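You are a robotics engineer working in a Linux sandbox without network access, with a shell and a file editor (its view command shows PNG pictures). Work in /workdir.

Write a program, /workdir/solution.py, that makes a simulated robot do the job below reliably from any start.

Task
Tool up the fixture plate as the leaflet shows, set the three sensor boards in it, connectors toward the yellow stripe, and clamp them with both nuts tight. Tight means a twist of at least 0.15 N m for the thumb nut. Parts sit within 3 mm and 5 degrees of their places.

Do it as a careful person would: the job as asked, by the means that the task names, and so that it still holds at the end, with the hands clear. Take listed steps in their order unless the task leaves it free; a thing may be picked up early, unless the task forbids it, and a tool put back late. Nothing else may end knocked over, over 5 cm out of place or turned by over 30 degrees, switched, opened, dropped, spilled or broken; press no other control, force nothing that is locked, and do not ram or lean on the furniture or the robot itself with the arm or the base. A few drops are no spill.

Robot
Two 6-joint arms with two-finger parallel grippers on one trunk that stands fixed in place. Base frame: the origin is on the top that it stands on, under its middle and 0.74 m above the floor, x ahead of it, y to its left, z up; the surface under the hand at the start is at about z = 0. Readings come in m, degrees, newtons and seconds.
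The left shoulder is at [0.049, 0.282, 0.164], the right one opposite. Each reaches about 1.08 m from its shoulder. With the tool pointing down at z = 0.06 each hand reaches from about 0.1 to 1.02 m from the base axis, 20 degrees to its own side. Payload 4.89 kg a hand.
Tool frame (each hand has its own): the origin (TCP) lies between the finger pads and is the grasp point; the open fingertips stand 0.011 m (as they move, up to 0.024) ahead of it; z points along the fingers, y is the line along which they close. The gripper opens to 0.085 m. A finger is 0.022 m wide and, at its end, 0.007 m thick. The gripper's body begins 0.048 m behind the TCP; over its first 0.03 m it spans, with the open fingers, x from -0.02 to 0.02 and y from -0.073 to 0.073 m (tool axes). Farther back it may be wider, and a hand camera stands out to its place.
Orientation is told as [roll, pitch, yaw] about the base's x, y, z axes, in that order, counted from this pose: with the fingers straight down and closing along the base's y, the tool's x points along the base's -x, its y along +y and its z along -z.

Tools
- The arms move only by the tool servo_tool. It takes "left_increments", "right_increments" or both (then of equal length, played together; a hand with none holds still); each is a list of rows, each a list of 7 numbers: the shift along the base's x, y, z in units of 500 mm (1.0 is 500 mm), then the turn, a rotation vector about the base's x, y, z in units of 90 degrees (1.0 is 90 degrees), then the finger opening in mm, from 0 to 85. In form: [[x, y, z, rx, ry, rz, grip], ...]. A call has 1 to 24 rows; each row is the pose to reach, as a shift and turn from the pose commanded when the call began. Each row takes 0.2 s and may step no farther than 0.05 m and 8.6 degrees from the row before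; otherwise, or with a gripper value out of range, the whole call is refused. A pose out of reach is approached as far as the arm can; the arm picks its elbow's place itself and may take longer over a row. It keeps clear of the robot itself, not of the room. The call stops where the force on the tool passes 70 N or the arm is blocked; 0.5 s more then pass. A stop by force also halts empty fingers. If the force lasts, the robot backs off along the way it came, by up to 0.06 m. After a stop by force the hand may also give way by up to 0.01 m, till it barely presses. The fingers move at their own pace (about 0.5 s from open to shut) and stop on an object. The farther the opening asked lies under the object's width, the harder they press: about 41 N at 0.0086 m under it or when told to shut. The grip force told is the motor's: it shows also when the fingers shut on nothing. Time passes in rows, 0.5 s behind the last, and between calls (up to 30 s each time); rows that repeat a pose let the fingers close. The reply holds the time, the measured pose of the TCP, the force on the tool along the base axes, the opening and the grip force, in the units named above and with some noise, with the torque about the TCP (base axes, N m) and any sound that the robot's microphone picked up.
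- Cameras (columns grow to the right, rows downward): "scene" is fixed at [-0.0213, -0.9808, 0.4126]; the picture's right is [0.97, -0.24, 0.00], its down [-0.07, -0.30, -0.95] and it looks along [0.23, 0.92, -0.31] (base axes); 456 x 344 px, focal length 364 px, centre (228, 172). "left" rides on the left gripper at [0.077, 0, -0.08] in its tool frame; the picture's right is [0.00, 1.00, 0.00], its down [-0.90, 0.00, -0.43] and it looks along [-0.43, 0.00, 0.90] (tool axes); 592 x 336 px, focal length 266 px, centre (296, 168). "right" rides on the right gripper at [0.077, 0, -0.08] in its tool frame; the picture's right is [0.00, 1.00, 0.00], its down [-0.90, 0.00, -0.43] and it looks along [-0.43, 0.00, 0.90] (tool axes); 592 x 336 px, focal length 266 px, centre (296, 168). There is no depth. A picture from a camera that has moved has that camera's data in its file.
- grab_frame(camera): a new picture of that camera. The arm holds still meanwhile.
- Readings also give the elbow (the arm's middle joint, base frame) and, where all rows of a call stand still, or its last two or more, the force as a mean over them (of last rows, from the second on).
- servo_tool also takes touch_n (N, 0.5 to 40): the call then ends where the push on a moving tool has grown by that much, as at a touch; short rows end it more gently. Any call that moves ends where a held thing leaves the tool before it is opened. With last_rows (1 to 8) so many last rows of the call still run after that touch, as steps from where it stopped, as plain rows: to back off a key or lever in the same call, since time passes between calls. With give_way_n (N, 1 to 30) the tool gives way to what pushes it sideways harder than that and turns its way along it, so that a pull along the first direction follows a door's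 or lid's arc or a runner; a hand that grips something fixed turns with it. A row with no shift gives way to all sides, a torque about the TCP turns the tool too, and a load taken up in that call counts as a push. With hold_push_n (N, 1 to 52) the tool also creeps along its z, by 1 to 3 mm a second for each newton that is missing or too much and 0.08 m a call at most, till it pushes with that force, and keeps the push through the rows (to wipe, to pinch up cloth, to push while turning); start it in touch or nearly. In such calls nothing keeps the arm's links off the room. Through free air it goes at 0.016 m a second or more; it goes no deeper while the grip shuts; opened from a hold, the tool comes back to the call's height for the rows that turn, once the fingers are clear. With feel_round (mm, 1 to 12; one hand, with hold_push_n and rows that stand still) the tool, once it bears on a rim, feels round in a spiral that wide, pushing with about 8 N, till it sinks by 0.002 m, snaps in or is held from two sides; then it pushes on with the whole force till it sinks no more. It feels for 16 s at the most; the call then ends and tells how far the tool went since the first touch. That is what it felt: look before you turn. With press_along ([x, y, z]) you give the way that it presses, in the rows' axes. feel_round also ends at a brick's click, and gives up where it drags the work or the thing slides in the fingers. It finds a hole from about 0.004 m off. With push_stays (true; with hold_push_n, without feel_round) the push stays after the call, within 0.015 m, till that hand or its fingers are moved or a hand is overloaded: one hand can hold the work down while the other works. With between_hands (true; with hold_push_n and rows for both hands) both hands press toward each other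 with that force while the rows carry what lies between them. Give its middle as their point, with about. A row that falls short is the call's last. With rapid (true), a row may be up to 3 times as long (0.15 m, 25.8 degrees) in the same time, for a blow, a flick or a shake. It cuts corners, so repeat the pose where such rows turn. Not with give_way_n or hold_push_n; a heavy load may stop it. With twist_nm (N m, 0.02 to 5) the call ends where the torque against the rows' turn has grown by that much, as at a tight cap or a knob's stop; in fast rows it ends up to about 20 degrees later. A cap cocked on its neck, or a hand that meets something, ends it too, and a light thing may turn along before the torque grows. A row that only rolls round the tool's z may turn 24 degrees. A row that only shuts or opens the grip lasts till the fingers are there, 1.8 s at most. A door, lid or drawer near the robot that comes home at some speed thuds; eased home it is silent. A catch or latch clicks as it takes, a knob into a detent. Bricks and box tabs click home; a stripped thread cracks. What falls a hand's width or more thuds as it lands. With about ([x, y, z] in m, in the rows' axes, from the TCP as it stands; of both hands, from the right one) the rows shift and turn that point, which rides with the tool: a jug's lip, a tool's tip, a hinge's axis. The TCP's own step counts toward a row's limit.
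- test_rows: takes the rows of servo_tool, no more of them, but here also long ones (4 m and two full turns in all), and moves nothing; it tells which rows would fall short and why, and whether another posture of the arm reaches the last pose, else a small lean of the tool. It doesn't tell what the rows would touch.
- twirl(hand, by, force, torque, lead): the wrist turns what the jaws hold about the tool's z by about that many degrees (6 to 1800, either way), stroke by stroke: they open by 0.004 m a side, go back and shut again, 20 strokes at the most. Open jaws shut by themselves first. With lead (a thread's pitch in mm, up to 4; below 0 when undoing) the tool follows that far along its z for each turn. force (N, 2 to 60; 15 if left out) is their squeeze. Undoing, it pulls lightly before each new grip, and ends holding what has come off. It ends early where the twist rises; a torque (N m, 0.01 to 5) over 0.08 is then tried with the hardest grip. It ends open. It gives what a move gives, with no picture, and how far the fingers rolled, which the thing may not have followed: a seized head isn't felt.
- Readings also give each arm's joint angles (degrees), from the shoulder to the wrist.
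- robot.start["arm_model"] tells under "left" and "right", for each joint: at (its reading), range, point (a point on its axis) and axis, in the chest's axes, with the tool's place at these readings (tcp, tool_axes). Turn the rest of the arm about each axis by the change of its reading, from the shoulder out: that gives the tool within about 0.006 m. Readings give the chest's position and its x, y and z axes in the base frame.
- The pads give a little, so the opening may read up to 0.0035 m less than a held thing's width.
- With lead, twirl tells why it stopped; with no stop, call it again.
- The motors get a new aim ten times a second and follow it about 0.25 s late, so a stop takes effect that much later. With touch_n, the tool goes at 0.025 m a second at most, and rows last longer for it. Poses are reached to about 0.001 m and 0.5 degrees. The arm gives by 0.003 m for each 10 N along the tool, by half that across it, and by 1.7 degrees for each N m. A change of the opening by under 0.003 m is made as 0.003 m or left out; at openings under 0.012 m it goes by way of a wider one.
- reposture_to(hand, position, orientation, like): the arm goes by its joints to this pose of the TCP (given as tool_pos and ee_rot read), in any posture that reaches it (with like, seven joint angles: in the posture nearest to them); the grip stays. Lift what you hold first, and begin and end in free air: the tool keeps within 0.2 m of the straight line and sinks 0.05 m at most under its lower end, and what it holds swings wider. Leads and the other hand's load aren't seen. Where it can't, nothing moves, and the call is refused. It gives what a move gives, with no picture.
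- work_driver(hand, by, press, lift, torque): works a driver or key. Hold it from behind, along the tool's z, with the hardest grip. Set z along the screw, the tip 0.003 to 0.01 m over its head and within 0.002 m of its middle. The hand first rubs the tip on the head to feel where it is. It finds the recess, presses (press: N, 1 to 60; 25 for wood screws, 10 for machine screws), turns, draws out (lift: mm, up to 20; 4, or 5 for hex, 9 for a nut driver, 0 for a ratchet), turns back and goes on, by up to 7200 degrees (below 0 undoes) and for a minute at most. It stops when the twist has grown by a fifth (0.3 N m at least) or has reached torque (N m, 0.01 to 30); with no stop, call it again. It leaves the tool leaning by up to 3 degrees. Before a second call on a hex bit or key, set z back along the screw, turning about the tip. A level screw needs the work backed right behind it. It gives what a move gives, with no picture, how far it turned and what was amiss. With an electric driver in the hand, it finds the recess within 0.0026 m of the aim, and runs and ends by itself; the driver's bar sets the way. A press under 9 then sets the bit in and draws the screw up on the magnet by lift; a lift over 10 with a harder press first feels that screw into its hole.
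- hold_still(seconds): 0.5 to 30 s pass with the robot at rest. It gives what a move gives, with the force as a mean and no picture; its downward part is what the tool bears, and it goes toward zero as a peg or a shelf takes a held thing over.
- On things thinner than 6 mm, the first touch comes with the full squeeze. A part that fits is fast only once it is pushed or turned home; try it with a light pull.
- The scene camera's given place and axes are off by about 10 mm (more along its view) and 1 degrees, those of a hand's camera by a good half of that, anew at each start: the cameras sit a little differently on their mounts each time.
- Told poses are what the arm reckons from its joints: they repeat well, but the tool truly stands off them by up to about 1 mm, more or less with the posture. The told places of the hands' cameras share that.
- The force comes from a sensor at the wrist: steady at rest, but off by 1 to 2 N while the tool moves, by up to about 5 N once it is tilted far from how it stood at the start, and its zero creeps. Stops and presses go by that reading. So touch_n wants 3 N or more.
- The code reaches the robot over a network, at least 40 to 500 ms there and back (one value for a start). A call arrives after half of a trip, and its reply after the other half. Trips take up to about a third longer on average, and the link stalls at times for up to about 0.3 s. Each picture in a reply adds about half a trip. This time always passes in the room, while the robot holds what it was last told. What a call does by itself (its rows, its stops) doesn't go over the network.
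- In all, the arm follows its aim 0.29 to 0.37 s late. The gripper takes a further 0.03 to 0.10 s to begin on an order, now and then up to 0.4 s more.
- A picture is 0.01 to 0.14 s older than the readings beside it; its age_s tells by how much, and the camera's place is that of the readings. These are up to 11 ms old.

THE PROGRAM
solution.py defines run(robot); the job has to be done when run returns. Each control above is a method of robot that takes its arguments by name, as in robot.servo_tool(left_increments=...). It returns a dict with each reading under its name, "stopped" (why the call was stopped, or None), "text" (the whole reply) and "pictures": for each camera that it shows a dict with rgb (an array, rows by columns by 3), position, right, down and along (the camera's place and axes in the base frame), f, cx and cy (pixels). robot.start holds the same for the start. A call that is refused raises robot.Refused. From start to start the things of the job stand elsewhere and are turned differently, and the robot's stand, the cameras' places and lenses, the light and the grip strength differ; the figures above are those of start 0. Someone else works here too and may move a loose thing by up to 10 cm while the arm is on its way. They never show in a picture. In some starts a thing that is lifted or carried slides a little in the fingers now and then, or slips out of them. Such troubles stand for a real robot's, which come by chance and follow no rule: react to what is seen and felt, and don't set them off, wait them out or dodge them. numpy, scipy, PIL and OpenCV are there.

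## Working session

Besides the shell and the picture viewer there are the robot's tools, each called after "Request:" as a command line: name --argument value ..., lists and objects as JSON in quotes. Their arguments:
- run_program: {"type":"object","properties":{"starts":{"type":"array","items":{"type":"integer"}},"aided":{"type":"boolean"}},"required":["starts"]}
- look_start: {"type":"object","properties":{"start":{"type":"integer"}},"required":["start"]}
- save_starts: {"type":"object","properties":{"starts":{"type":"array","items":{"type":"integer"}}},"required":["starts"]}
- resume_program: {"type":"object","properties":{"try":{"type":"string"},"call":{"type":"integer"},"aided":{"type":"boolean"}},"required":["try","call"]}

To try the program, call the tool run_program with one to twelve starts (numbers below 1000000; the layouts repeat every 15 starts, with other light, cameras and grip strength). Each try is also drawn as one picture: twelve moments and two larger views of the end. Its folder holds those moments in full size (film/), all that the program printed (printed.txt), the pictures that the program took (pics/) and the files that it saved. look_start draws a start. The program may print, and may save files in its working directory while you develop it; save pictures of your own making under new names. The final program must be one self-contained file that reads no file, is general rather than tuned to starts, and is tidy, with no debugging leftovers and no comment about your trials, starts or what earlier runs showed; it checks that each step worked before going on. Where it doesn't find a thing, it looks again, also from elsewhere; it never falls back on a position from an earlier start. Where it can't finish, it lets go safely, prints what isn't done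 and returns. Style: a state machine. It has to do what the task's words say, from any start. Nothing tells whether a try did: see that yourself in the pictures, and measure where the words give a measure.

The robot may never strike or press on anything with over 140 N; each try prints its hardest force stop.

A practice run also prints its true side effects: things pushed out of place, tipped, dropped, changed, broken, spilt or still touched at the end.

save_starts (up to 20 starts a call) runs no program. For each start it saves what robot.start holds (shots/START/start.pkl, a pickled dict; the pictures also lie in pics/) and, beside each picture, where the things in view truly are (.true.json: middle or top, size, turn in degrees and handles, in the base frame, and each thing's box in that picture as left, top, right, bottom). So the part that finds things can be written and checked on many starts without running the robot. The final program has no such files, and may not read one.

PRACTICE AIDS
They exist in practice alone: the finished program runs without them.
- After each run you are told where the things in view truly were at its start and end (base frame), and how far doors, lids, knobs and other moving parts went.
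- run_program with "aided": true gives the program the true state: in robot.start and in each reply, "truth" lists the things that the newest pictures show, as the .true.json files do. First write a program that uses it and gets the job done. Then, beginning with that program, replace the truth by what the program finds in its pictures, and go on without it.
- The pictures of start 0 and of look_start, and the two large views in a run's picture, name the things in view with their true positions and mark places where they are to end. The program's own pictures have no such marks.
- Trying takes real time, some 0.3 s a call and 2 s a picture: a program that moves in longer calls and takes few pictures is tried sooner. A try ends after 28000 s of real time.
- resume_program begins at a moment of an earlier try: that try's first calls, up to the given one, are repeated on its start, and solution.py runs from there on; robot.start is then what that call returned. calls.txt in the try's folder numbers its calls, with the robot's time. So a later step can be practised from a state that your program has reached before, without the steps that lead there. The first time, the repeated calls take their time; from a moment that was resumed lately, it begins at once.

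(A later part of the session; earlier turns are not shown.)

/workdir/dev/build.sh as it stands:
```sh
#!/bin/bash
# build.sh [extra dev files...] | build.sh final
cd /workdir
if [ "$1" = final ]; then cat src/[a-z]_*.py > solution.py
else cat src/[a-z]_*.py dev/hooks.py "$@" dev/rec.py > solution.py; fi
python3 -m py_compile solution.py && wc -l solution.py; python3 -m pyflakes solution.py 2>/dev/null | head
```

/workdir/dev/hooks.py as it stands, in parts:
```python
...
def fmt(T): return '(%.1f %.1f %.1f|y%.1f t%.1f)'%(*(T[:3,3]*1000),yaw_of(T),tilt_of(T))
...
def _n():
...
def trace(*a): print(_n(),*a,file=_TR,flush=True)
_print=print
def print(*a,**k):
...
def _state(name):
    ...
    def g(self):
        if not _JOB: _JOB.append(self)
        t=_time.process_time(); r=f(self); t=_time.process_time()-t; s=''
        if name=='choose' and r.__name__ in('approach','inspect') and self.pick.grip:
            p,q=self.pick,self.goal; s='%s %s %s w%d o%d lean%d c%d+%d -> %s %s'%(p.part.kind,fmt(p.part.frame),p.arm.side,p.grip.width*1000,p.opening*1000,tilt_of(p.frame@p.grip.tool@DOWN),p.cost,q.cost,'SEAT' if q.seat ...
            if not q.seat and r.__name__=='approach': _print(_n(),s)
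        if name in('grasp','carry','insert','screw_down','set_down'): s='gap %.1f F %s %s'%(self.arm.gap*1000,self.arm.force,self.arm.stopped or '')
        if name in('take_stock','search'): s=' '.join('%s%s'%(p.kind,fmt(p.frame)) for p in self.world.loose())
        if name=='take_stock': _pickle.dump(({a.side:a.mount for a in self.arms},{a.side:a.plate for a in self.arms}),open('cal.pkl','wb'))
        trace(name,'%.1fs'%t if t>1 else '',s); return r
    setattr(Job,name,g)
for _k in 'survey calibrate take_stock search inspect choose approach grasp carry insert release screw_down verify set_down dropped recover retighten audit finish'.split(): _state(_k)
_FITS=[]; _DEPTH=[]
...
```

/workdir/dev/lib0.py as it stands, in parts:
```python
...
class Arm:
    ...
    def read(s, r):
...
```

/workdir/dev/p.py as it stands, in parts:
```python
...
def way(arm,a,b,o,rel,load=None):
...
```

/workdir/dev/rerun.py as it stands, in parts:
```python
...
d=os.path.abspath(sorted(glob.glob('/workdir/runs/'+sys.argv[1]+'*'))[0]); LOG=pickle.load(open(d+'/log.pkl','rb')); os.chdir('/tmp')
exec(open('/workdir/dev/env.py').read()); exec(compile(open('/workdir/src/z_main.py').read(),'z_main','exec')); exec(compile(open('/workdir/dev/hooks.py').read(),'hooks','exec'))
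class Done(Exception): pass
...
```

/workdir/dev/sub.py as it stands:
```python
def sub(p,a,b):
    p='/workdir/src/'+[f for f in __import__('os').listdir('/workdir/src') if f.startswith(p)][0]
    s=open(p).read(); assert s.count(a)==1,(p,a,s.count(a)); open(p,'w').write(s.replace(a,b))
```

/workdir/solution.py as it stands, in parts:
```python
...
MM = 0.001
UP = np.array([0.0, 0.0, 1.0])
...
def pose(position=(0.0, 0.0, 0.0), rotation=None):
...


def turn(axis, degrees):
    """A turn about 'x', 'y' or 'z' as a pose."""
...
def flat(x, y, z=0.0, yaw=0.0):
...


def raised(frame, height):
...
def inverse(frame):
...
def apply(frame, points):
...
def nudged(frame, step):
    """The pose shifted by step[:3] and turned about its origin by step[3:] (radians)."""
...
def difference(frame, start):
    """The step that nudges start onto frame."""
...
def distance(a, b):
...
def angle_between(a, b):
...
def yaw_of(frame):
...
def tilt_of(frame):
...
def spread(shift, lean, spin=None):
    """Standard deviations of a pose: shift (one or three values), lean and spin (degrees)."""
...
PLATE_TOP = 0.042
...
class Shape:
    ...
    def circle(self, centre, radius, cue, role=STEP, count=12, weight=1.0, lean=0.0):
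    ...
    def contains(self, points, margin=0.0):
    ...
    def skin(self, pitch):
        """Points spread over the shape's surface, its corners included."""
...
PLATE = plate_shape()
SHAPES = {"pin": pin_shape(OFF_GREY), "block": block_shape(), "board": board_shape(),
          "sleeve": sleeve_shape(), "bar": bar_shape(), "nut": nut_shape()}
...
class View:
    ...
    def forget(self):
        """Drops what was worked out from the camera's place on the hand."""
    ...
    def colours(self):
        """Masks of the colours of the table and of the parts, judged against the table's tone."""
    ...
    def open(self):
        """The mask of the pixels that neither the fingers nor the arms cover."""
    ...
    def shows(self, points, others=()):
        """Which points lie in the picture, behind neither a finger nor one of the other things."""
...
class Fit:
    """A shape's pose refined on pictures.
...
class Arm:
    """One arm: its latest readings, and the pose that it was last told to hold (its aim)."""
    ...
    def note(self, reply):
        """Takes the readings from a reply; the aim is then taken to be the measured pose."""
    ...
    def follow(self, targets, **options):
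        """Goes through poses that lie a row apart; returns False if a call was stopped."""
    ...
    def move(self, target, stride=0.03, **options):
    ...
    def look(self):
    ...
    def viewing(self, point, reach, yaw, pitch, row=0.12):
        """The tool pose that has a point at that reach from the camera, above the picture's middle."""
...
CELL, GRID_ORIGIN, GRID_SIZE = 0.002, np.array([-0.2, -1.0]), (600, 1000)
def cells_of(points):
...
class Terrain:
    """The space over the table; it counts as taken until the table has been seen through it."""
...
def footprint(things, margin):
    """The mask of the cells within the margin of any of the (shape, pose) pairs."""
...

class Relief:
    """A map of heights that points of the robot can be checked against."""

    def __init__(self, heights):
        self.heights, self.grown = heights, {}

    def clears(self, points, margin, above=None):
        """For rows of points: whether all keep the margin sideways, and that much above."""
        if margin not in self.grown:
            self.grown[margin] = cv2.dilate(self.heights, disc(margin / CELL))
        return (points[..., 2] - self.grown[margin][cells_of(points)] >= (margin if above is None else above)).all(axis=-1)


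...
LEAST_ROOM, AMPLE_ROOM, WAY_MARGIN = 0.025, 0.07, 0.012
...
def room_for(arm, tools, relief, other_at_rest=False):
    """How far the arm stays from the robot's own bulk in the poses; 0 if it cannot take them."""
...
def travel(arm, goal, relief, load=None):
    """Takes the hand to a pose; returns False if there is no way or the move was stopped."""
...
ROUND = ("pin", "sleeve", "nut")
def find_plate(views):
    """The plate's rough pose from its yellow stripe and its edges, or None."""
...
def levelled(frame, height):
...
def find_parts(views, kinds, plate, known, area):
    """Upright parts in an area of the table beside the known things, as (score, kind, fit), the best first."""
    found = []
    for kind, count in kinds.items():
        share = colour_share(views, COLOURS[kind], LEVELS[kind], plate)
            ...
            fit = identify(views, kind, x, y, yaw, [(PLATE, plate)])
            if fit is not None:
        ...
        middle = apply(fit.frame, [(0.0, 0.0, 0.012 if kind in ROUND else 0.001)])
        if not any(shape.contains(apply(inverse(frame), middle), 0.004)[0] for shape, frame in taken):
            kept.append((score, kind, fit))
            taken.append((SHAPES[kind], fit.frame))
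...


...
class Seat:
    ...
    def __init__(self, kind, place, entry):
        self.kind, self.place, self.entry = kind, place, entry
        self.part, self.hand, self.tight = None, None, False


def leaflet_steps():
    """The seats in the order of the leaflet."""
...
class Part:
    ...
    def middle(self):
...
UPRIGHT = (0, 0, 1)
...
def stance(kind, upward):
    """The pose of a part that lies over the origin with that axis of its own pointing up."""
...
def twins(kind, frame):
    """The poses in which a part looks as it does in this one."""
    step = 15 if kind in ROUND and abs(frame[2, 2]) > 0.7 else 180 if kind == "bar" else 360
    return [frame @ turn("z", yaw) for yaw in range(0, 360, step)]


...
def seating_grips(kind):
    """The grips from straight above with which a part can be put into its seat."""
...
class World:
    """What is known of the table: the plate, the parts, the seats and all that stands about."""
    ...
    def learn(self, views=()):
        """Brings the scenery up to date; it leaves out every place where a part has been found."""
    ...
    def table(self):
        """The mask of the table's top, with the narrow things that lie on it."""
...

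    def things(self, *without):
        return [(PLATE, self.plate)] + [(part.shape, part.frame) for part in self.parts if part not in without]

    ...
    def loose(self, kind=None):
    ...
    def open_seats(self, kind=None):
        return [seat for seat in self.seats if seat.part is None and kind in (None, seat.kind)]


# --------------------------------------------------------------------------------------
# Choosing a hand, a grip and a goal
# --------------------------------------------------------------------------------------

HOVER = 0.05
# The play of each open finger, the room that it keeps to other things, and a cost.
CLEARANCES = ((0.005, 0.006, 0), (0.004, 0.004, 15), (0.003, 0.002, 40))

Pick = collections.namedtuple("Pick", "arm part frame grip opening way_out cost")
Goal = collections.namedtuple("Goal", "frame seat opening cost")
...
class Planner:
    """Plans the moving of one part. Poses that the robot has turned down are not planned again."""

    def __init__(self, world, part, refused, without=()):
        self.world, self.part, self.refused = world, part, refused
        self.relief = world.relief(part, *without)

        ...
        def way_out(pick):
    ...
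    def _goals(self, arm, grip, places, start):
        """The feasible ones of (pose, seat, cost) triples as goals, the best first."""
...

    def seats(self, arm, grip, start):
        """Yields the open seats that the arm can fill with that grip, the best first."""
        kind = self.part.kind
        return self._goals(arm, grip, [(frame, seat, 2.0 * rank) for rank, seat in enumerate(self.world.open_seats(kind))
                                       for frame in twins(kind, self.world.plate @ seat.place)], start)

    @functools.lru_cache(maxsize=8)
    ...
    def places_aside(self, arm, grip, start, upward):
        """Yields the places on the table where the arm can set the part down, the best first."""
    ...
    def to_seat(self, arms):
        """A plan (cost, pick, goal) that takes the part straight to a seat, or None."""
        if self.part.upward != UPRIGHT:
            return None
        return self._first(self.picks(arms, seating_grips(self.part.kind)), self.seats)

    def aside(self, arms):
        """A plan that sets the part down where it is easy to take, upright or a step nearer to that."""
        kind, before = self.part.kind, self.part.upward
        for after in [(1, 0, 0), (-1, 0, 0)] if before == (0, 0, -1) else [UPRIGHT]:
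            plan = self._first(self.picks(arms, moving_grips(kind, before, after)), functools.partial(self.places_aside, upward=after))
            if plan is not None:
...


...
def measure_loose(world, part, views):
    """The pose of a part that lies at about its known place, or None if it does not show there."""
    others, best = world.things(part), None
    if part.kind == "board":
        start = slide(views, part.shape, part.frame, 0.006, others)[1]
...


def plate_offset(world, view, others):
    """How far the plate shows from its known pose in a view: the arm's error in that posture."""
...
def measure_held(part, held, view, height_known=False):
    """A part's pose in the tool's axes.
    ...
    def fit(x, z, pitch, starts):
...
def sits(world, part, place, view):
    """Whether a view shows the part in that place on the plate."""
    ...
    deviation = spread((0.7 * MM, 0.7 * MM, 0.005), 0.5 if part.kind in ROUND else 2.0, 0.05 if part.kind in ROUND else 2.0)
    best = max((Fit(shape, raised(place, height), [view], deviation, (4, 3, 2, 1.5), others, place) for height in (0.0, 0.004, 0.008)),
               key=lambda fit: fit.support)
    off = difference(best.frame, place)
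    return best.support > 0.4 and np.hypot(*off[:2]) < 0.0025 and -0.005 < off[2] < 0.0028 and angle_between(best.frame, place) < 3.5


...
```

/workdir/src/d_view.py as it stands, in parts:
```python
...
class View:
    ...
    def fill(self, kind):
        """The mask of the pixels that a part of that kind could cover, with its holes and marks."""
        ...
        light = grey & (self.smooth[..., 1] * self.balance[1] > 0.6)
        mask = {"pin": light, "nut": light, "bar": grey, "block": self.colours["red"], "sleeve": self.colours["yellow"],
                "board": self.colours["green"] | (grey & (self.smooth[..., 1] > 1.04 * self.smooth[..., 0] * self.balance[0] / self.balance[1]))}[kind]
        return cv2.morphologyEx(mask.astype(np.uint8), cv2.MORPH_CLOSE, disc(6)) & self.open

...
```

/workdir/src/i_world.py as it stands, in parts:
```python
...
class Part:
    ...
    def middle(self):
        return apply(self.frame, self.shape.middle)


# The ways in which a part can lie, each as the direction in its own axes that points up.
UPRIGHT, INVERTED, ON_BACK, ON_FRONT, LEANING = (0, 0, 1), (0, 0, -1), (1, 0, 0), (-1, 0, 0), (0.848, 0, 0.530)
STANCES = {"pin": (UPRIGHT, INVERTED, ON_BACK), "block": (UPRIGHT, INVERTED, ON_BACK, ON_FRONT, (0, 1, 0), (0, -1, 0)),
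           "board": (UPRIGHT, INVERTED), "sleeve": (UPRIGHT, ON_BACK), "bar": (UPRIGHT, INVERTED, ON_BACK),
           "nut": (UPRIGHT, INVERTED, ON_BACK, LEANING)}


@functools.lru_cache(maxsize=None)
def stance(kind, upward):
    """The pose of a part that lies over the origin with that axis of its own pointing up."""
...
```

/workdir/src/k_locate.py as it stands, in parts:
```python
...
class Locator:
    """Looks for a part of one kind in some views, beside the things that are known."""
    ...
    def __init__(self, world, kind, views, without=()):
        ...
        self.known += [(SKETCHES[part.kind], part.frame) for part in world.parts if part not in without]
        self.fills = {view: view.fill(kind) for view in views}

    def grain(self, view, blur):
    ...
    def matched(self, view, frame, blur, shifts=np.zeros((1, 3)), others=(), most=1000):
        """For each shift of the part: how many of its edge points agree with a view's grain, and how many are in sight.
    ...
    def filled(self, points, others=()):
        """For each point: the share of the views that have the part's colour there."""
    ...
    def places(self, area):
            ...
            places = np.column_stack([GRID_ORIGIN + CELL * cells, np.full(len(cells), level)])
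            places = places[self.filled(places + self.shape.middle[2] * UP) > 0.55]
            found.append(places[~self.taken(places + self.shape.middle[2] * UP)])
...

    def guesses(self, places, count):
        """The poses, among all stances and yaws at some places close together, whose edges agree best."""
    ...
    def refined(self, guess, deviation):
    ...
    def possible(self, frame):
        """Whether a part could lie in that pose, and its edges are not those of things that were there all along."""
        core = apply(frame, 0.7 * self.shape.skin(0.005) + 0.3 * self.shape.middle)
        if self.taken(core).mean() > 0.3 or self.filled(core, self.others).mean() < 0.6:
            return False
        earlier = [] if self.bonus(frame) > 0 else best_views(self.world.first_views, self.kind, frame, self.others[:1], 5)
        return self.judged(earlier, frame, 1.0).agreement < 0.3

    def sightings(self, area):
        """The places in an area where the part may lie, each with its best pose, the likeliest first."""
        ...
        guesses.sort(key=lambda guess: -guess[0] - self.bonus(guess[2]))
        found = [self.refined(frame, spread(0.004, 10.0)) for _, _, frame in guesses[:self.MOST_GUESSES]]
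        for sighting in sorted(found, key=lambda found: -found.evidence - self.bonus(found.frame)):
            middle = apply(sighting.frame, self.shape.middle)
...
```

```bash
cd /workdir && cat > /tmp/e.py <<'E'
exec(open('/workdir/dev/sub.py').read())
# views
sub('d_','''        mask = {"pin": light, "nut": light, "bar": grey, "block": self.colours["red"], "sleeve": self.colours["yellow"],
                "board": self.colours["green"] | (grey & (self.smooth[..., 1] > 1.04 * self.smooth[..., 0] * self.balance[0] / self.balance[1]))}[kind]
''','''        mask = {"pin": light, "nut": light, "bar": grey, "block": self.colours["red"], "board": self.colours["green"],
                "sleeve": self.colours["yellow"]}[kind]
''')
# world
sub('i_','''        self.part, self.hand, self.tight = None, None, False
''','''        self.part, self.tight = None, False
''')
sub('i_','''    step = 15 if kind in ROUND and abs(frame[2, 2]) > 0.7 else 180 if kind == "bar" else 360
    return [frame @ turn("z", yaw) for yaw in range(0, 360, step)]
''','''    if kind in ROUND and abs(frame[2, 2]) > 0.87:
        return [frame @ turn("z", yaw) for yaw in range(0, 360, 15)]
    other_way = {"bar": [turn("z", 180)], "sleeve": [END_OVER_END]}.get(kind, [])
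    return [frame] + [frame @ change for change in other_way]


def plain_twin(kind, frame):
    """Of the poses in which a part looks the same, the one that has its own z and x axes highest."""
    if kind == "sleeve" and frame[2, 2] < 0:
        frame = frame @ END_OVER_END
    if kind in ROUND:
        return frame @ turn("z", math.degrees(math.atan2(frame[2, 1], frame[2, 0])))
    return frame @ turn("z", 180) if kind == "bar" and frame[2, 0] < 0 else frame
''')
sub('i_','''           "nut": (UPRIGHT, INVERTED, ON_BACK, LEANING)}
''','''           "nut": (UPRIGHT, INVERTED, ON_BACK, LEANING)}
# The stances by way of which a part that lies upside down can be set upright.
HALF_WAY = {"pin": (ON_BACK,), "block": (ON_BACK, ON_FRONT), "nut": (ON_BACK, LEANING)}
END_OVER_END = pose(2 * SHAPES["sleeve"].middle[2] * UP) @ turn("x", 180)
''')
sub('i_','''        return apply(self.frame, self.shape.middle)

''','''        return apply(self.frame, self.shape.middle)

    @property
    def on_plate(self):
        return self.middle[2] > PLATE_TOP

''')
sub('i_','''    def things(self, *without):''','''    def whole_table(self):
        """The mask of the table's top with all that is on it."""
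        mask = self.table().astype(np.uint8)
        return cv2.fillConvexPoly(mask, cv2.convexHull(cv2.findNonZero(mask)), 1).astype(bool)

    def things(self, *without):''')
sub('i_','''        return [seat for seat in self.seats if seat.part is None and kind in (None, seat.kind)]
''','''        return [seat for seat in self.seats if seat.part is None and kind in (None, seat.kind)]

    def seat_at(self, kind, frame):
        """The open seat in which a part with that pose sits, or None. A nut counts anywhere on its thread."""
        for seat in self.open_seats(kind):
            place = self.plate @ seat.place
            off = frame[:3, 3] - place[:3, 3]
            if (np.hypot(*off[:2]) < 0.003 and -0.004 < off[2] < 0.003 + seat.entry * (kind == "nut")
                    and min(angle_between(frame, twin) for twin in twins(kind, place)) < (11.0 if kind in ROUND else 3.5)):
                return seat
        return None
''')
sub('f_','''class Relief:''','''def around(point, radius):
    """The mask of the cells within a radius of a point."""
    row, column = cells_of(np.asarray(point))
    return cv2.circle(np.zeros(GRID_SIZE, np.uint8), (int(column), int(row)), round(radius / CELL), 1, -1).astype(bool)


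class Relief:''')
# planner
sub('j_','''    def seats(self, arm, grip, start):
        """Yields the open seats that the arm can fill with that grip, the best first."""
        kind = self.part.kind
        return self._goals(arm, grip, [(frame, seat, 2.0 * rank) for rank, seat in enumerate(self.world.open_seats(kind))
                                       for frame in twins(kind, self.world.plate @ seat.place)], start)
''','''    def seats(self, arm, grip, start):
        """Yields the seats that the arm can fill with that grip, the best first; for a seated part, its own."""
        seats = [self.part.seat] if self.part.seat else self.world.open_seats(self.part.kind)
        return self._goals(arm, grip, [(frame, seat, 2.0 * rank) for rank, seat in enumerate(seats)
                                       for frame in twins(seat.kind, self.world.plate @ seat.place)], start)
''')
sub('j_','''        if self.part.upward != UPRIGHT:
            return None
''','''        if self.part.upward != UPRIGHT or self.part.kind != self.world.open_seats()[0].kind:
            return None
''')
sub('j_','''        """A plan that sets the part down where it is easy to take, upright or a step nearer to that."""
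        kind, before = self.part.kind, self.part.upward
        for after in [(1, 0, 0), (-1, 0, 0)] if before == (0, 0, -1) else [UPRIGHT]:
''','''        """A plan that sets the part down where it is easy to take: upright, a step nearer to that, or else as it lies."""
        kind, before = self.part.kind, self.part.upward
        for after in dict.fromkeys((*(HALF_WAY.get(kind, ()) if before == INVERTED else [UPRIGHT]), before)):
''')
sub('j_','def __init__(self, world, part, refused, without=()):','def __init__(self, world, part, refused):')
sub('j_','world.relief(part, *without)','world.relief(part)')
# locator
sub('k_','''        self.fills = {view: view.fill(kind) for view in views}
''','''        self.fills, self.enough = {view: view.fill(kind) for view in views}, 0.3 if kind == "board" else 0.52
''')
sub('k_','* UP) > 0.55]','* UP) > self.enough]')
sub('k_','''        core = apply(frame, 0.7 * self.shape.skin(0.005) + 0.3 * self.shape.middle)
        if self.taken(core).mean() > 0.3 or self.filled(core, self.others).mean() < 0.6:
            return False
''','''        if self.world.seat_at(self.kind, frame):
            return True
        core = apply(frame, 0.7 * self.shape.skin(0.005) + 0.3 * self.shape.middle)
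        if self.taken(core).mean() > 0.3 or self.filled(core, self.others).mean() < self.enough:
            return False
''')
sub('k_','''        found = [self.refined(frame, spread(0.004, 10.0)) for _, _, frame in guesses[:self.MOST_GUESSES]]
''','''        seats = [self.world.plate @ seat.place for seat in self.world.open_seats(self.kind)]
        found = ([self.refined(frame, spread(0.004, 10.0)) for _, _, frame in guesses[:self.MOST_GUESSES]]
                 + [self.refined(frame, spread(MM, 0.5)) for frame in seats if area[cells_of(apply(frame, self.shape.middle))]])
''')
s=open('/workdir/src/k_locate.py').read()+'''
    def pose_near(self, point):
        """The pose of the part near a point, or None. It lies level on the table or the plate if that fits as well."""
        best = next(iter(self.sightings(around(point, 0.022))), None)
        if best is None or best.agreement < (0.29 if self.kind in ("pin", "nut") else 0.5):
            return None
        part = Part(self.kind, plain_twin(self.kind, best.frame))
        if self.world.seat_at(self.kind, part.frame):
            return part.frame
        lying = stance(self.kind, part.upward)
        level = flat(*part.middle[:2], PLATE_TOP * part.on_plate, yaw_of(part.frame @ inverse(lying))) @ lying
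        resting = self.refined(level, spread((0.002, 0.002, 0.1 * MM), 0.05, 5.0))
        return resting.frame if resting.evidence > 0.85 * best.evidence else part.frame

    def still_at(self, frame):
        """Whether the views show the part within a few millimetres of a pose, as far as they show that place."""
        shifts = np.array(list(itertools.product(range(-2, 3), range(-2, 3), [0]))) * MM
        total, count = sum(self.matched(view, frame, 1.0, shifts, self.others) for view in self.views)
        return bool((total >= self.CHANCE * count).any())
'''
open('/workdir/src/k_locate.py','w').write(s)
# measuring
sub('l_','''    """The pose of a part that lies at about its known place, or None if it does not show there."""
    others, best = world.things(part), None
''','''    """The pose of an upright board, or of another part upright on the table, at about its known place, or None."""
    others, best = world.things(part), None
    if part.upward != UPRIGHT or (part.kind != "board" and (part.frame[2, 3] > 0.003 or tilt_of(part.frame) > 3.0)):
        return None
''')
sub('l_','''    best = max((Fit(shape, raised(place, height), [view], deviation, (4, 3, 2, 1.5), others, place) for height in (0.0, 0.004, 0.008)),
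               key=lambda fit: fit.support)
    off = difference(best.frame, place)
    return best.support > 0.4 and np.hypot(*off[:2]) < 0.0025 and -0.005 < off[2] < 0.0028 and angle_between(best.frame, place) < 3.5
''','''    fits = [Fit(shape, place, [view], np.minimum(deviation, spread(0.7 * MM, 2.0)), (4, 3, 2, 1.5), others)]
    fits += [Fit(shape, raised(place, height), [view], deviation, (4, 3, 2, 1.5), others, place) for height in (0.0, 0.004, 0.008)]
    best = max((fit for fit in fits if fit is fits[0] or fit.frame[2, 3] > place[2, 3] - 0.003), key=lambda fit: fit.support)
    off = difference(best.frame, place)
    return best.support > 0.4 and np.hypot(*off[:2]) < 0.0025 and off[2] < 0.0028 and angle_between(best.frame, place) < 3.5
''')
E
python3 /tmp/e.py; cat > src/z_main.py <<'E'


# --------------------------------------------------------------------------------------
# The job
# --------------------------------------------------------------------------------------

# Where the camera goes to survey the table: x, y toward the arm's own side, z, yaw and pitch.
SURVEY = ((0.20, 0.80, 0.48, 60, 25), (0.52, 0.58, 0.50, 0, 25), (0.61, 0.33, 0.45, 0, 22), (0.71, 0.08, 0.50, 130, 10),
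          (0.50, 0.00, 0.50, 0, 25), (0.50, 0.28, 0.48, 0, 25), (0.28, 0.00, 0.46, 0, 25), (0.22, -0.10, 0.44, 0, 40),
          (0.28, 0.28, 0.48, 0, 25), (0.33, 0.60, 0.48, 0, 25))
# From where it views the plate to find its own place on the hand: reach, yaw and pitch.
CALIBRATION = ((0.30, 0, 20), (0.24, 0, -5), (0.26, -80, 0), (0.26, -150, 15), (0.26, -80, 25), (0.26, 70, 10),
               (0.33, -40, 10), (0.33, 30, 25))
WIDE = 0.085
TALLEST_LOOSE_PART = 0.025
MOST_SETBACKS, MOST_SEARCHES, MOST_LEADS, MOST_INSERTIONS = 16, 7, 3, 4
NUT_PITCH_MM, NUT_TORQUE = 1.0, 0.3


class Job:
    """The state machine: each state is a method that returns the next state, or None at the end."""

    def __init__(self, robot):
        self.robot = robot
        self.arms = [Arm(robot, "left"), Arm(robot, "right")]
        self.arms[0].other, self.arms[1].other = self.arms[1], self.arms[0]
        self.arm = self.arms[0]
        self.world, self.views = None, []
        self.part, self.pick, self.goal, self.held = None, None, None, None
        self.refused, self.setbacks, self.audited = [], 0, True
        self.lost, self.searches, self.leads, self.dead_ends = [], 0, [], []

    def run(self):
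        state = self.survey
        while state is not None:
            try:
                state = state()
            except (self.robot.Refused, np.linalg.LinAlgError) as error:
                self.setback(f"{state.__name__} failed: {error}")
                state = None if state == self.finish else self.recover

    # ---- helpers -----------------------------------------------------------------------

    def setback(self, reason):
        self.setbacks += 1
        print(reason)

    def relief(self, *without):
        if self.world is None:
            return Relief(np.full(GRID_SIZE, Terrain.TALLEST, np.float32))
        return self.world.relief(*without, lowest=TALLEST_LOOSE_PART)

    def rest(self, arm):
        return distance(arm.aim, arm.rest) < 0.01 or travel(arm, arm.rest, self.relief())

    def go(self, arm, goal, opening=WIDE):
        """Takes an empty hand to a pose, with the other arm out of its way."""
        if room_for(arm, [goal], self.relief(), other_at_rest=True)[0] < LEAST_ROOM or not self.rest(arm.other):
            return False
        self.arm, arm.opening = arm, opening
        return travel(arm, goal, self.relief())

    def tour(self, shift):
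        views = []
        for arm in self.arms:
            for x, y, z, yaw, pitch in SURVEY:
                if self.go(arm, arm.viewing((x - shift, (y + shift) * arm.sign, z), 0.0, yaw * arm.sign, pitch)):
                    views.append(arm.look())
        return views

    def look_around(self, point, reach, count, yaw=0.0, pitch=5.0):
        """Views of a point from several sides; where there are too few, also from farther off."""
        views = []
        for back, arm, more in itertools.product((0.0, 0.1), (self.arm, self.arm.other), (0, 180, 90, -90, 45, -135, -45, 135)):
            if len(views) < (min(count, 2) if back else count) and self.go(arm, arm.viewing(point, reach + back, yaw + more, pitch)):
                views.append(arm.look())
        return views

    def confirmed(self, part, view):
        """Whether that view, or else a closer one from another side, shows the part in its seat."""
        return (sits(self.world, part, part.frame, view)
                or any(sits(self.world, part, part.frame, closer) for closer in self.look_around(part.middle, 0.17, 2, 90.0)))

    def holding(self):
        return self.held is not None and -0.005 < self.arm.gap - self.pick.grip.width < 0.003

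    def lower(self, target, force, stride=0.0025, beyond=0.0):
        """Moves the hand down to a pose, or that far beyond it, but no farther than until it presses on something.

        Returns how far above the pose it ends. An early stop is tried again, as it may be a false one.
        """
        for _ in range(2):
            self.arm.move(raised(target, -beyond), stride, touch_n=force)
            if self.arm.tool[2, 3] - target[2, 3] < 0.002:
                break
        return self.arm.tool[2, 3] - target[2, 3]

    def is_in(self, target):
        """Whether the held part has gone into its seat, where the hand would be at target; a nut, onto its thread."""
        if not self.holding():
            return False
        if self.part.kind == "nut":
            return self.thread_takes()
        height = self.arm.tool[2, 3] - target[2, 3]
        return -0.004 < height < 0.002 or (height < self.goal.seat.entry and sits(self.world, self.part, self.goal.frame, self.arm.look()))

    def thread_takes(self):
        """Turns the nut a little way onto its stud; returns whether it then holds against a light pull."""
        arm = self.arm
        arm.move(raised(arm.aim, 0.006), 0.003)
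        arm.move(raised(arm.aim, -0.012), 0.002, touch_n=6.0)
        start, height, turned = arm.aim, arm.tool[2, 3], arm.aim @ turn("z", 112)
        arm.follow([raised(start, -0.15 * MM * k) @ turn("z", 14 * k) for k in range(1, 9)])
        arm.follow([raised(turned, 0.0035)] * 4)
        taken = self.holding() and arm.tool[2, 3] < height + 0.0015
        arm.move(turned if taken else raised(start, 0.002))
        return taken

    def twirl(self):
        """Turns the nut under the hand until it is tight; returns whether it got so."""
        for _ in range(6):
            self.arm.note(self.robot.twirl(hand=self.arm.side, by=1800, force=15, torque=NUT_TORQUE, lead=NUT_PITCH_MM))
            if self.arm.stopped:
                return "twist" in self.arm.stopped
        return False

    def let_go(self, opening, way=UP):
        self.held, self.arm.opening = None, opening
        self.arm.follow([raised(self.arm.aim, 0.5 * MM)] * 4)
        self.arm.move(pose(HOVER * way) @ self.arm.aim, 0.015)

    def lose(self, part):
        """Takes a part off the list of known things, to be searched for."""
        if part.seat is not None:
            part.seat.part, part.seat.tight, part.seat = None, False, None
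        self.world.parts.remove(part)
        self.lost.append(part)
        return self.choose

    def book(self, part, seat):
        """Notes that a part is in a seat."""
        part.seat, seat.part = seat, part
        self.audited = self.audited and bool(self.world.open_seats(part.kind))
        print(f"A {part.kind} is in its seat.")

    def missing(self):
        counts = collections.Counter(seat.kind for seat in self.world.open_seats())
        return counts - collections.Counter(part.kind for part in self.world.loose())

    # ---- states: getting to know the table -----------------------------------------------

    def survey(self):
        self.views += self.tour(0.04 * self.setbacks)
        plate = find_plate(self.views)
        if plate is None:
            self.setback("The fixture plate was not seen.")
            return self.survey if self.setbacks < 3 else self.finish
        self.world = World(plate)
        self.world.learn(self.views)
        return self.calibrate

    def calibrate(self):
        for arm in (self.arm, self.arm.other):
            if arm.plate is None:
                goals = [arm.viewing(self.world.plate[:3, 3], reach + 0.03 * self.setbacks, yaw * arm.sign, pitch)
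                         for reach, yaw, pitch in CALIBRATION]
                views = list(itertools.islice((arm.look() for goal in goals if self.go(arm, goal)), 6))
                arm.plate = calibrate(arm, views, self.world.plate)
                self.views += views
        if all(arm.plate is not None for arm in self.arms):
            return self.take_stock
        self.setback("A camera's place on its hand could not be measured.")
        return self.calibrate if self.setbacks < 3 else self.finish

    def take_stock(self):
        first, second = (arm.plate for arm in self.arms)
        self.world = world = World(levelled(nudged(first, difference(second, first) / 2), PLATE_TOP))
        world.first_views, self.setbacks = self.views, 0
        for view in self.views:
            view.forget()
        world.learn(self.views)
        for kind, frame in find_parts(self.views, self.missing(), world.plate, [], world.table()):
            if self.missing()[kind]:
                world.parts.append(Part(kind, frame))
        world.learn()
        return self.choose

    def inspect(self):
        """Measures a part, and the room around it, from several sides."""
        part = self.part
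        count, pitch = (2, 25.0) if part.kind == "bar" else (3, 0.0)
        views = self.look_around(part.middle, 0.24, count, yaw_of(part.frame), pitch)
        frame = measure_loose(self.world, part, views) if views else part.frame
        if frame is None:
            self.setback(f"A {part.kind} is not where it was.")
            return self.lose(part)
        part.frame, part.inspected = frame, True
        self.world.learn(views)
        return self.choose

    def search(self):
        """Looks for a missing part: in turn where it was last seen, all over the table, and closely about the plate."""
        world, kind = self.world, self.lost[0].kind if self.lost else self.world.open_seats()[0].kind
        rounds, stage = divmod(self.searches if self.lost else 3 * self.searches + 1, 3)
        if self.searches >= MOST_SEARCHES:
            print(f"A {kind} was not found.")
            return self.finish
        self.searches += 1
        if stage == 0:
            area = around(self.lost[0].middle, 0.24)
            views = self.look_around(self.lost[0].middle, 0.38 if kind == "bar" else 0.30, 4, 40.0 * rounds, 15.0)
        elif stage == 1:
            area, views = world.whole_table(), self.tour(0.02 * (rounds % 3))
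        else:
            area = footprint([(PLATE, world.plate)], 0.08)
            views = [view for y in (-0.09, 0.09) for view in self.look_around(apply(world.plate, (0, y, 0)), 0.24, 4, 40.0 * rounds, 35.0)]
        frames = [sighting.frame for sighting in Locator(world, kind, views).sightings(area)]
        if stage == 1:
            frames[2:2] = [frame for _, frame in find_parts(views, {kind: 1}, world.plate, world.things()[1:], world.table())[:2]]
        leads = [Part(kind, frame) for frame in frames]
        leads.sort(key=lambda lead: sum(np.linalg.norm(lead.middle - point) < 0.02 for point in self.dead_ends))
        self.leads = leads[:MOST_LEADS + stage % 2]
        return self.choose

    def examine(self):
        """Looks closely at a place where the missing part may lie, to learn whether and how it does."""
        world, part = self.world, self.leads.pop(0)
        views = self.look_around(part.middle, 0.30 if part.kind == "bar" else 0.20, 5, 40.0 * len(self.dead_ends), 28.0)
        located = Locator(world, part.kind, views).pose_near(part.middle) if views else None
        part.frame = part.frame if located is None else located
        seat = None if located is None else world.seat_at(part.kind, located)
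        measured = measure_loose(world, part, views) if views and seat is None else None
        if located is None and measured is None:
            self.dead_ends.append(part.middle)
            return self.choose
        part.frame, part.inspected = located if measured is None else measured, True
        world.parts.append(part)
        world.learn(views)
        if seat is not None:
            self.book(part, seat)
        self.lost, self.searches, self.leads, self.dead_ends = self.lost[1:], 0, [], []
        return self.choose

    # ---- states: moving a part -----------------------------------------------------------

    def choose(self):
        """Finds what is lost, clears the plate of strays, checks the work so far, and else takes the leaflet's next step."""
        world = self.world
        strays = [part for part in world.loose() if part.on_plate]
        if self.setbacks > MOST_SETBACKS:
            return self.finish
        if self.leads:
            return self.examine
        if self.lost:
            return self.search
        if not strays and not self.audited:
            return self.audit
        if not world.open_seats():
            return self.retighten
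        parts = strays or world.loose(world.open_seats()[0].kind)
        return self.plan(parts) if parts else self.search

    def plan(self, parts):
        """Settles which of the parts to move, how and where to; returns the state that begins it."""
        planners = [Planner(self.world, part, self.refused) for part in parts]
        for method in (Planner.to_seat, Planner.aside):
            plans = [plan for planner in planners if (plan := method(planner, (self.arm, self.arm.other)))]
            if plans:
                _, self.pick, self.goal = min(plans, key=lambda plan: plan[0])
                self.arm, self.part = self.pick.arm, self.pick.part
                doubtful = self.part.kind == "bar" or (self.part.kind == "board" and self.part.frame[2, 3] > 0.005)
                return self.inspect if doubtful and not self.part.inspected else self.approach
        self.part = next((part for part in parts if not part.inspected), None)
        if self.part is not None:
            return self.inspect
        self.setback(f"No way was found to take the next {parts[0].kind}.")
        again, self.refused = bool(self.refused), []
        return self.choose if again else self.finish

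    def approach(self):
        pick, part = self.pick, self.part
        tool = pick.frame @ pick.grip.tool
        if not self.go(pick.arm, pose(HOVER * part.up) @ tool, pick.opening):
            self.refused.append((pick.arm, tool))
            self.setback(f"The {pick.arm.side} hand did not get to a {part.kind}.")
            return self.choose
        views = [self.arm.look()]
        frame = measure_loose(self.world, part, views)
        if frame is None and part.inspected and Locator(self.world, part.kind, views, (part,)).still_at(part.frame):
            return self.grasp
        if frame is None:
            self.setback(f"A {part.kind} does not show under the hand.")
            return self.lose(part)
        shift, part.frame = frame @ inverse(part.frame), frame
        self.pick = pick._replace(frame=shift @ pick.frame)
        return self.grasp if distance(shift @ tool, tool) < 0.004 and angle_between(shift @ tool, tool) < 5.0 else self.choose

    def grasp(self):
        arm, pick, part = self.arm, self.pick, self.part
        tool = pick.frame @ pick.grip.tool
        arm.move(pose(0.6 * HOVER * part.up) @ tool, 0.01)
        if self.lower(tool, 7.0, 0.004) < 0.003:
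            arm.grip(0.0)
            self.held = inverse(pick.grip.tool)
            if self.holding():
                return self.carry
        self.setback(f"A {part.kind} was not gripped.")
        self.refused.append((arm, tool))
        self.let_go(pick.opening, part.up)
        self.leads = [part]
        return self.lose(part)

    def carry(self):
        arm, pick, part = self.arm, self.pick, self.part
        start, load = arm.aim, apply(self.held, part.shape.skin(0.008))
        if pick.way_out.any():
            arm.move(pose(pick.way_out + MM * UP) @ arm.aim, 0.004)
        arm.move(pose(0.015 * part.up) @ arm.aim, 0.008)
        planner = Planner(self.world, part, self.refused)
        more = (planner.seats(arm, pick.grip, start) if self.goal.seat else
                planner.places_aside(arm, pick.grip, start, Part(part.kind, self.goal.frame).upward))
        for self.goal in itertools.chain([self.goal], itertools.islice(more, 6)):
            tool = self.goal.frame @ pick.grip.tool
            hover = raised(tool, 0.014 + (self.goal.seat.entry if self.goal.seat else 0.0))
            if self.holding() and travel(arm, hover, self.relief(part), load) and self.holding():
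                return self.insert if self.goal.seat else self.set_down
            if not self.holding():
                return self.dropped
            self.refused.append((arm, tool))
        self.setback(f"No way was found to carry a {part.kind}.")
        return self.recover

    def insert(self):
        """Aims by sight and lowers the part; where it stands up on a rim, feels round for the way in."""
        arm, part, seat, on_rim = self.arm, self.part, self.goal.seat, False
        for _ in range(MOST_INSERTIONS):
            view = arm.look()
            self.held = measure_held(part, self.held, view, height_known=on_rim)
            others = self.world.things(part) + [(part.shape, view.tool @ self.held)]
            target = plate_offset(self.world, view, others) @ self.goal.frame @ inverse(self.held)
            arm.move(raised(target, seat.entry + 0.005), 0.005)
            self.lower(raised(target, seat.entry * (part.kind == "nut")), 5.0 if part.kind == "board" else 8.0, beyond=0.007)
            done = self.is_in(target)
            if self.holding() and not done:
                arm.follow([arm.aim] * 2, hold_push_n=9.0, feel_round=4.0)
                done = self.is_in(target)
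            if not self.holding():
                return self.dropped
            if done:
                return self.screw_down if part.kind == "nut" else self.release
            height = arm.tool[2, 3] - target[2, 3]
            print(f"A {part.kind} stopped {height / MM:.1f} mm above its seat.")
            on_rim = height > seat.entry - 0.003 and part.kind != "nut"
            arm.move(raised(arm.aim, 0.014 + max(0.0, seat.entry - height)), 0.004)
            self.held = pose((0.0, 0.0, on_rim * (height - seat.entry))) @ self.held
        self.setback(f"A {part.kind} did not go into its seat.")
        return self.recover

    def screw_down(self):
        seated = self.goal.frame @ inverse(self.held)
        self.goal.seat.tight = self.twirl() and self.arm.tool[2, 3] < seated[2, 3] + 0.003
        return self.release

    def release(self):
        self.let_go(self.goal.opening)
        return self.verify

    def verify(self):
        part, seat = self.part, self.goal.seat
        part.frame = self.goal.frame
        if not (seat.tight or self.confirmed(part, self.arm.look())):
            self.setback(f"A {part.kind} is not in its seat.")
            return self.lose(part)
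        self.book(part, seat)
        self.setbacks, self.refused = 0, []
        return self.choose

    def audit(self):
        """Checks that every seated part that can be seen is still in its seat."""
        world, self.audited = self.world, True
        for view in self.look_around(world.plate[:3, 3], 0.23, 1, yaw_of(world.plate), 20.0):
            for part in [seat.part for seat in reversed(world.seats) if seat.part is not None]:
                in_sight = view.shows(apply(part.frame, part.shape.skin(0.005)), world.things(part)[1:]).mean() > 0.45
                if in_sight and not self.confirmed(part, view):
                    self.setback(f"A {part.kind} has left its seat.")
                    self.lose(part)
        return self.choose

    def set_down(self):
        """Puts the held part on the table, to be looked at afresh."""
        self.setback(f"A {self.part.kind} is set down to be taken again.")
        self.lower(self.goal.frame @ self.pick.grip.tool, 4.0, 0.002, 0.004)
        self.let_go(self.goal.opening)
        self.part.frame, self.leads = self.goal.frame, [self.part]
        return self.lose(self.part)

    def dropped(self):
        self.setback(f"A {self.part.kind} slipped out of the fingers.")
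        self.part.frame = levelled(self.arm.tool @ self.held, 0.01)
        self.let_go(self.pick.opening)
        self.audited = not any(seat.part for seat in self.world.seats)
        return self.lose(self.part)

    def recover(self):
        """Sets down what the hand holds, to begin afresh."""
        if self.world is None or not self.world.first_views:
            return self.finish
        if self.held is None:
            return self.choose
        arm, part, grip = self.arm, self.part, self.pick.grip
        load, upward = apply(self.held, part.shape.skin(0.008)), Part(part.kind, arm.tool @ self.held).upward
        goals = Planner(self.world, part, self.refused).places_aside(arm, grip, arm.tool, upward)
        for self.goal in itertools.islice(goals, 10):
            if self.holding() and travel(arm, raised(self.goal.frame @ grip.tool, 0.012), self.relief(part), load):
                return self.set_down
        if not self.holding():
            return self.dropped
        self.goal = Goal(raised(arm.tool @ self.held, -apply(arm.tool, load)[:, 2].min()), None, self.pick.opening, 0.0)
        return self.set_down

    # ---- states: the end -----------------------------------------------------------------

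    def retighten(self):
        """The second nut may have drawn the bar away from the first, so both are tried again."""
        grip = seating_grips("nut")[0]
        for seat in self.world.seats[-2:]:
            part, planner = seat.part, Planner(self.world, seat.part, self.refused)
            ways = ((arm, goal) for arm in (self.arm, self.arm.other) for goal in itertools.islice(planner.seats(arm, grip, arm.aim), 3))
            for arm, goal in ways:
                tool = raised(goal.frame, part.frame[2, 3] - goal.frame[2, 3]) @ grip.tool
                if self.go(arm, raised(tool, HOVER), goal.opening):
                    seat.tight = self.lower(tool, 7.0, 0.004) < 0.003 and self.twirl()
                    self.let_go(goal.opening)
                    break
            if not seat.tight:
                self.setback("A nut is not tight.")
                self.leads = [part]
                return self.lose(part)
        return self.finish

    def finish(self):
        for arm in (self.arm, self.arm.other):
            self.rest(arm)
        seats = leaflet_steps() if self.world is None else self.world.seats
        undone = collections.Counter(f"{seat.kind} not set" if seat.part is None else "nut not tight"
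                                     for seat in seats if seat.part is None or (seat.kind == "nut" and not seat.tight))
        print("Not done: " + ", ".join(f"{count} x {what}" for what, count in undone.items()) if undone else "The job is done.")


def run(robot):
    Job(robot).run()
E
cat > /tmp/e.py <<'E'
exec(open('/workdir/dev/sub.py').read())
sub('h_','''as (score, kind, fit), the best first."""''','''as (kind, pose), the best first."""''')
sub('h_','''        if not any(shape.contains(apply(inverse(frame), middle), 0.004)[0] for shape, frame in taken):
            kept.append((score, kind, fit))''','''        if score > 0.2 and not any(shape.contains(apply(inverse(frame), middle), 0.004)[0] for shape, frame in taken):
            kept.append((kind, fit.frame))''')
s=open('/workdir/dev/hooks.py').read()
s=s.replace("and self.pick.grip:","and self.pick and self.pick.part is self.part:").replace("take_stock search inspect","take_stock search examine inspect")
s=s.replace("if name in('take_stock','search'): s=","if name=='search': s=' '.join('%s%s'%(p.kind,fmt(p.frame)) for p in self.leads)\n        if name=='examine': s='dead end' if self.dead_ends else '%s%s'%(self.world.parts[-1].kind,fmt(self.world.parts[-1].frame)); _print(_n(),'examine',s)\n        if name in('take_stock',): s=")
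s+='''
_sg=Locator.sightings
def _sgs(self,area):
    r=_sg(self,area); trace('    sightings',len(self.views),'views',' | '.join('%.0f/%.2f %s'%(q.evidence,q.agreement,fmt(q.frame)) for q in r[:4])); return r
Locator.sightings=_sgs
_tt=Job.thread_takes
def _tts(self):
    r=_tt(self); trace('    thread',r,[ (x[2][self.arm.side+'_tool_pos'][2],x[2][self.arm.side+'_ft_force'][2]) for x in self.robot.log[-5:]]); return r
Job.thread_takes=_tts
'''
open('/workdir/dev/hooks.py','w').write(s)
E
python3 /tmp/e.py; dev/build.sh; cat dev/p.py; cp solution.py /tmp/x.py; python3 -c "import pyflakes" 
```

```text
2391 solution.py
"""Plans whole jobs offline, routes included: p.py seed layouts...; seed>0 moves parts at random first"""
exec(open('/workdir/dev/env.py').read())
def desc(pick,goal):
    t=pick.frame@pick.grip.tool
    return '%s w%d o%d lean%d c%d+%d%s'%(pick.arm.side[0].upper(),pick.grip.width*1000,pick.opening*1000,tilt_of(t@DOWN),pick.cost,goal.cost,' out%d'%(np.linalg.norm(pick.way_out)*1000) if pick.way_out.any() else '')
seed=int(sys.argv[1]); rng=np.random.default_rng(seed); T=[]
def way(arm,a,b,o,rel,load=None):
    t=time.time(); r=next(routes(arm,a,b,o,rel,load),None); T.append(time.time()-t); return r
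for L in map(int,sys.argv[2:]):
    A,w=light_world(L); t=time.time(); out=[]; n=0
    if seed:
        for q in w.parts:
            for _ in range(20):
                f=pose(np.append(rng.uniform(-0.07,0.07,2),0))@levelled(q.frame,0); pts=apply(f,q.shape.skin(0.004))
                if w.relief(q).clears(pts,0.012,0.0).all() and w.table()[cells_of(pts)].all() and pts[:,0].min()>0.0: q.frame=f; break
    while w.open_seats() and n<30:
        n+=1; kind=w.open_seats()[0].kind
        plans=[p for p in (Planner(w,q,[]).to_seat(A) for q in w.loose(kind)) if p]
        if not plans: plans=[p for p in (Planner(w,q,[]).aside(A) for q in w.loose(kind)) if p]
        if not plans:
            out.append('FAIL %s %s'%(kind,[fmt(q.frame) for q in w.loose(kind)])); q=w.loose(kind)[0]; s=w.open_seats()[0]; q.frame=w.plate@s.place; q.seat=s; s.part=q; continue
        c,pick,goal=min(plans,key=lambda p:p[0]); q=pick.part; arm=pick.arm; tool=pick.frame@pick.grip.tool; rel=w.relief(lowest=0.025); bad=''
        if distance(arm.other.aim,arm.other.rest)>0.01 and not way(arm.other,arm.other.aim,arm.other.rest,0.05,rel): bad+=' NO-REST'
        arm.other.aim=arm.other.rest; hover=pose(HOVER*q.up)@tool
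        if not way(arm,arm.aim,hover,pick.opening,rel): bad+=' NO-APPROACH'
        if not way(arm,hover,arm.rest,pick.opening,rel): bad+=' NO-LEAVE'
        end=goal.frame@pick.grip.tool
        if not way(arm,pose(pick.way_out+0.015*q.up)@tool,raised(end,0.012+(goal.seat.entry if goal.seat else 0)),pick.grip.width,w.relief(q,lowest=0.025),apply(inverse(pick.grip.tool),q.shape.skin(0.008))): bad+=' NO-CARRY'
        arm.aim=raised(end,HOVER)
        if bad or c>70 or goal.seat is None: out.append('%s(%.2f,%.2f) %s%s%s'%(kind,*q.frame[:2,3],desc(pick,goal),'' if goal.seat else ' ASIDE',bad))
        q.frame=goal.frame; q.seat=goal.seat; A.sort(key=lambda a:a is not pick.arm)
        if goal.seat: goal.seat.part=q
    print(L,'%.0fs'%(time.time()-t),' | '.join(out))
print('route time mean %.2f max %.2f'%(np.mean(T),np.max(T)))Traceback (most recent call last):
  File "<string>", line 1, in <module>
    import pyflakes
ModuleNotFoundError: No module named 'pyflakes'
```

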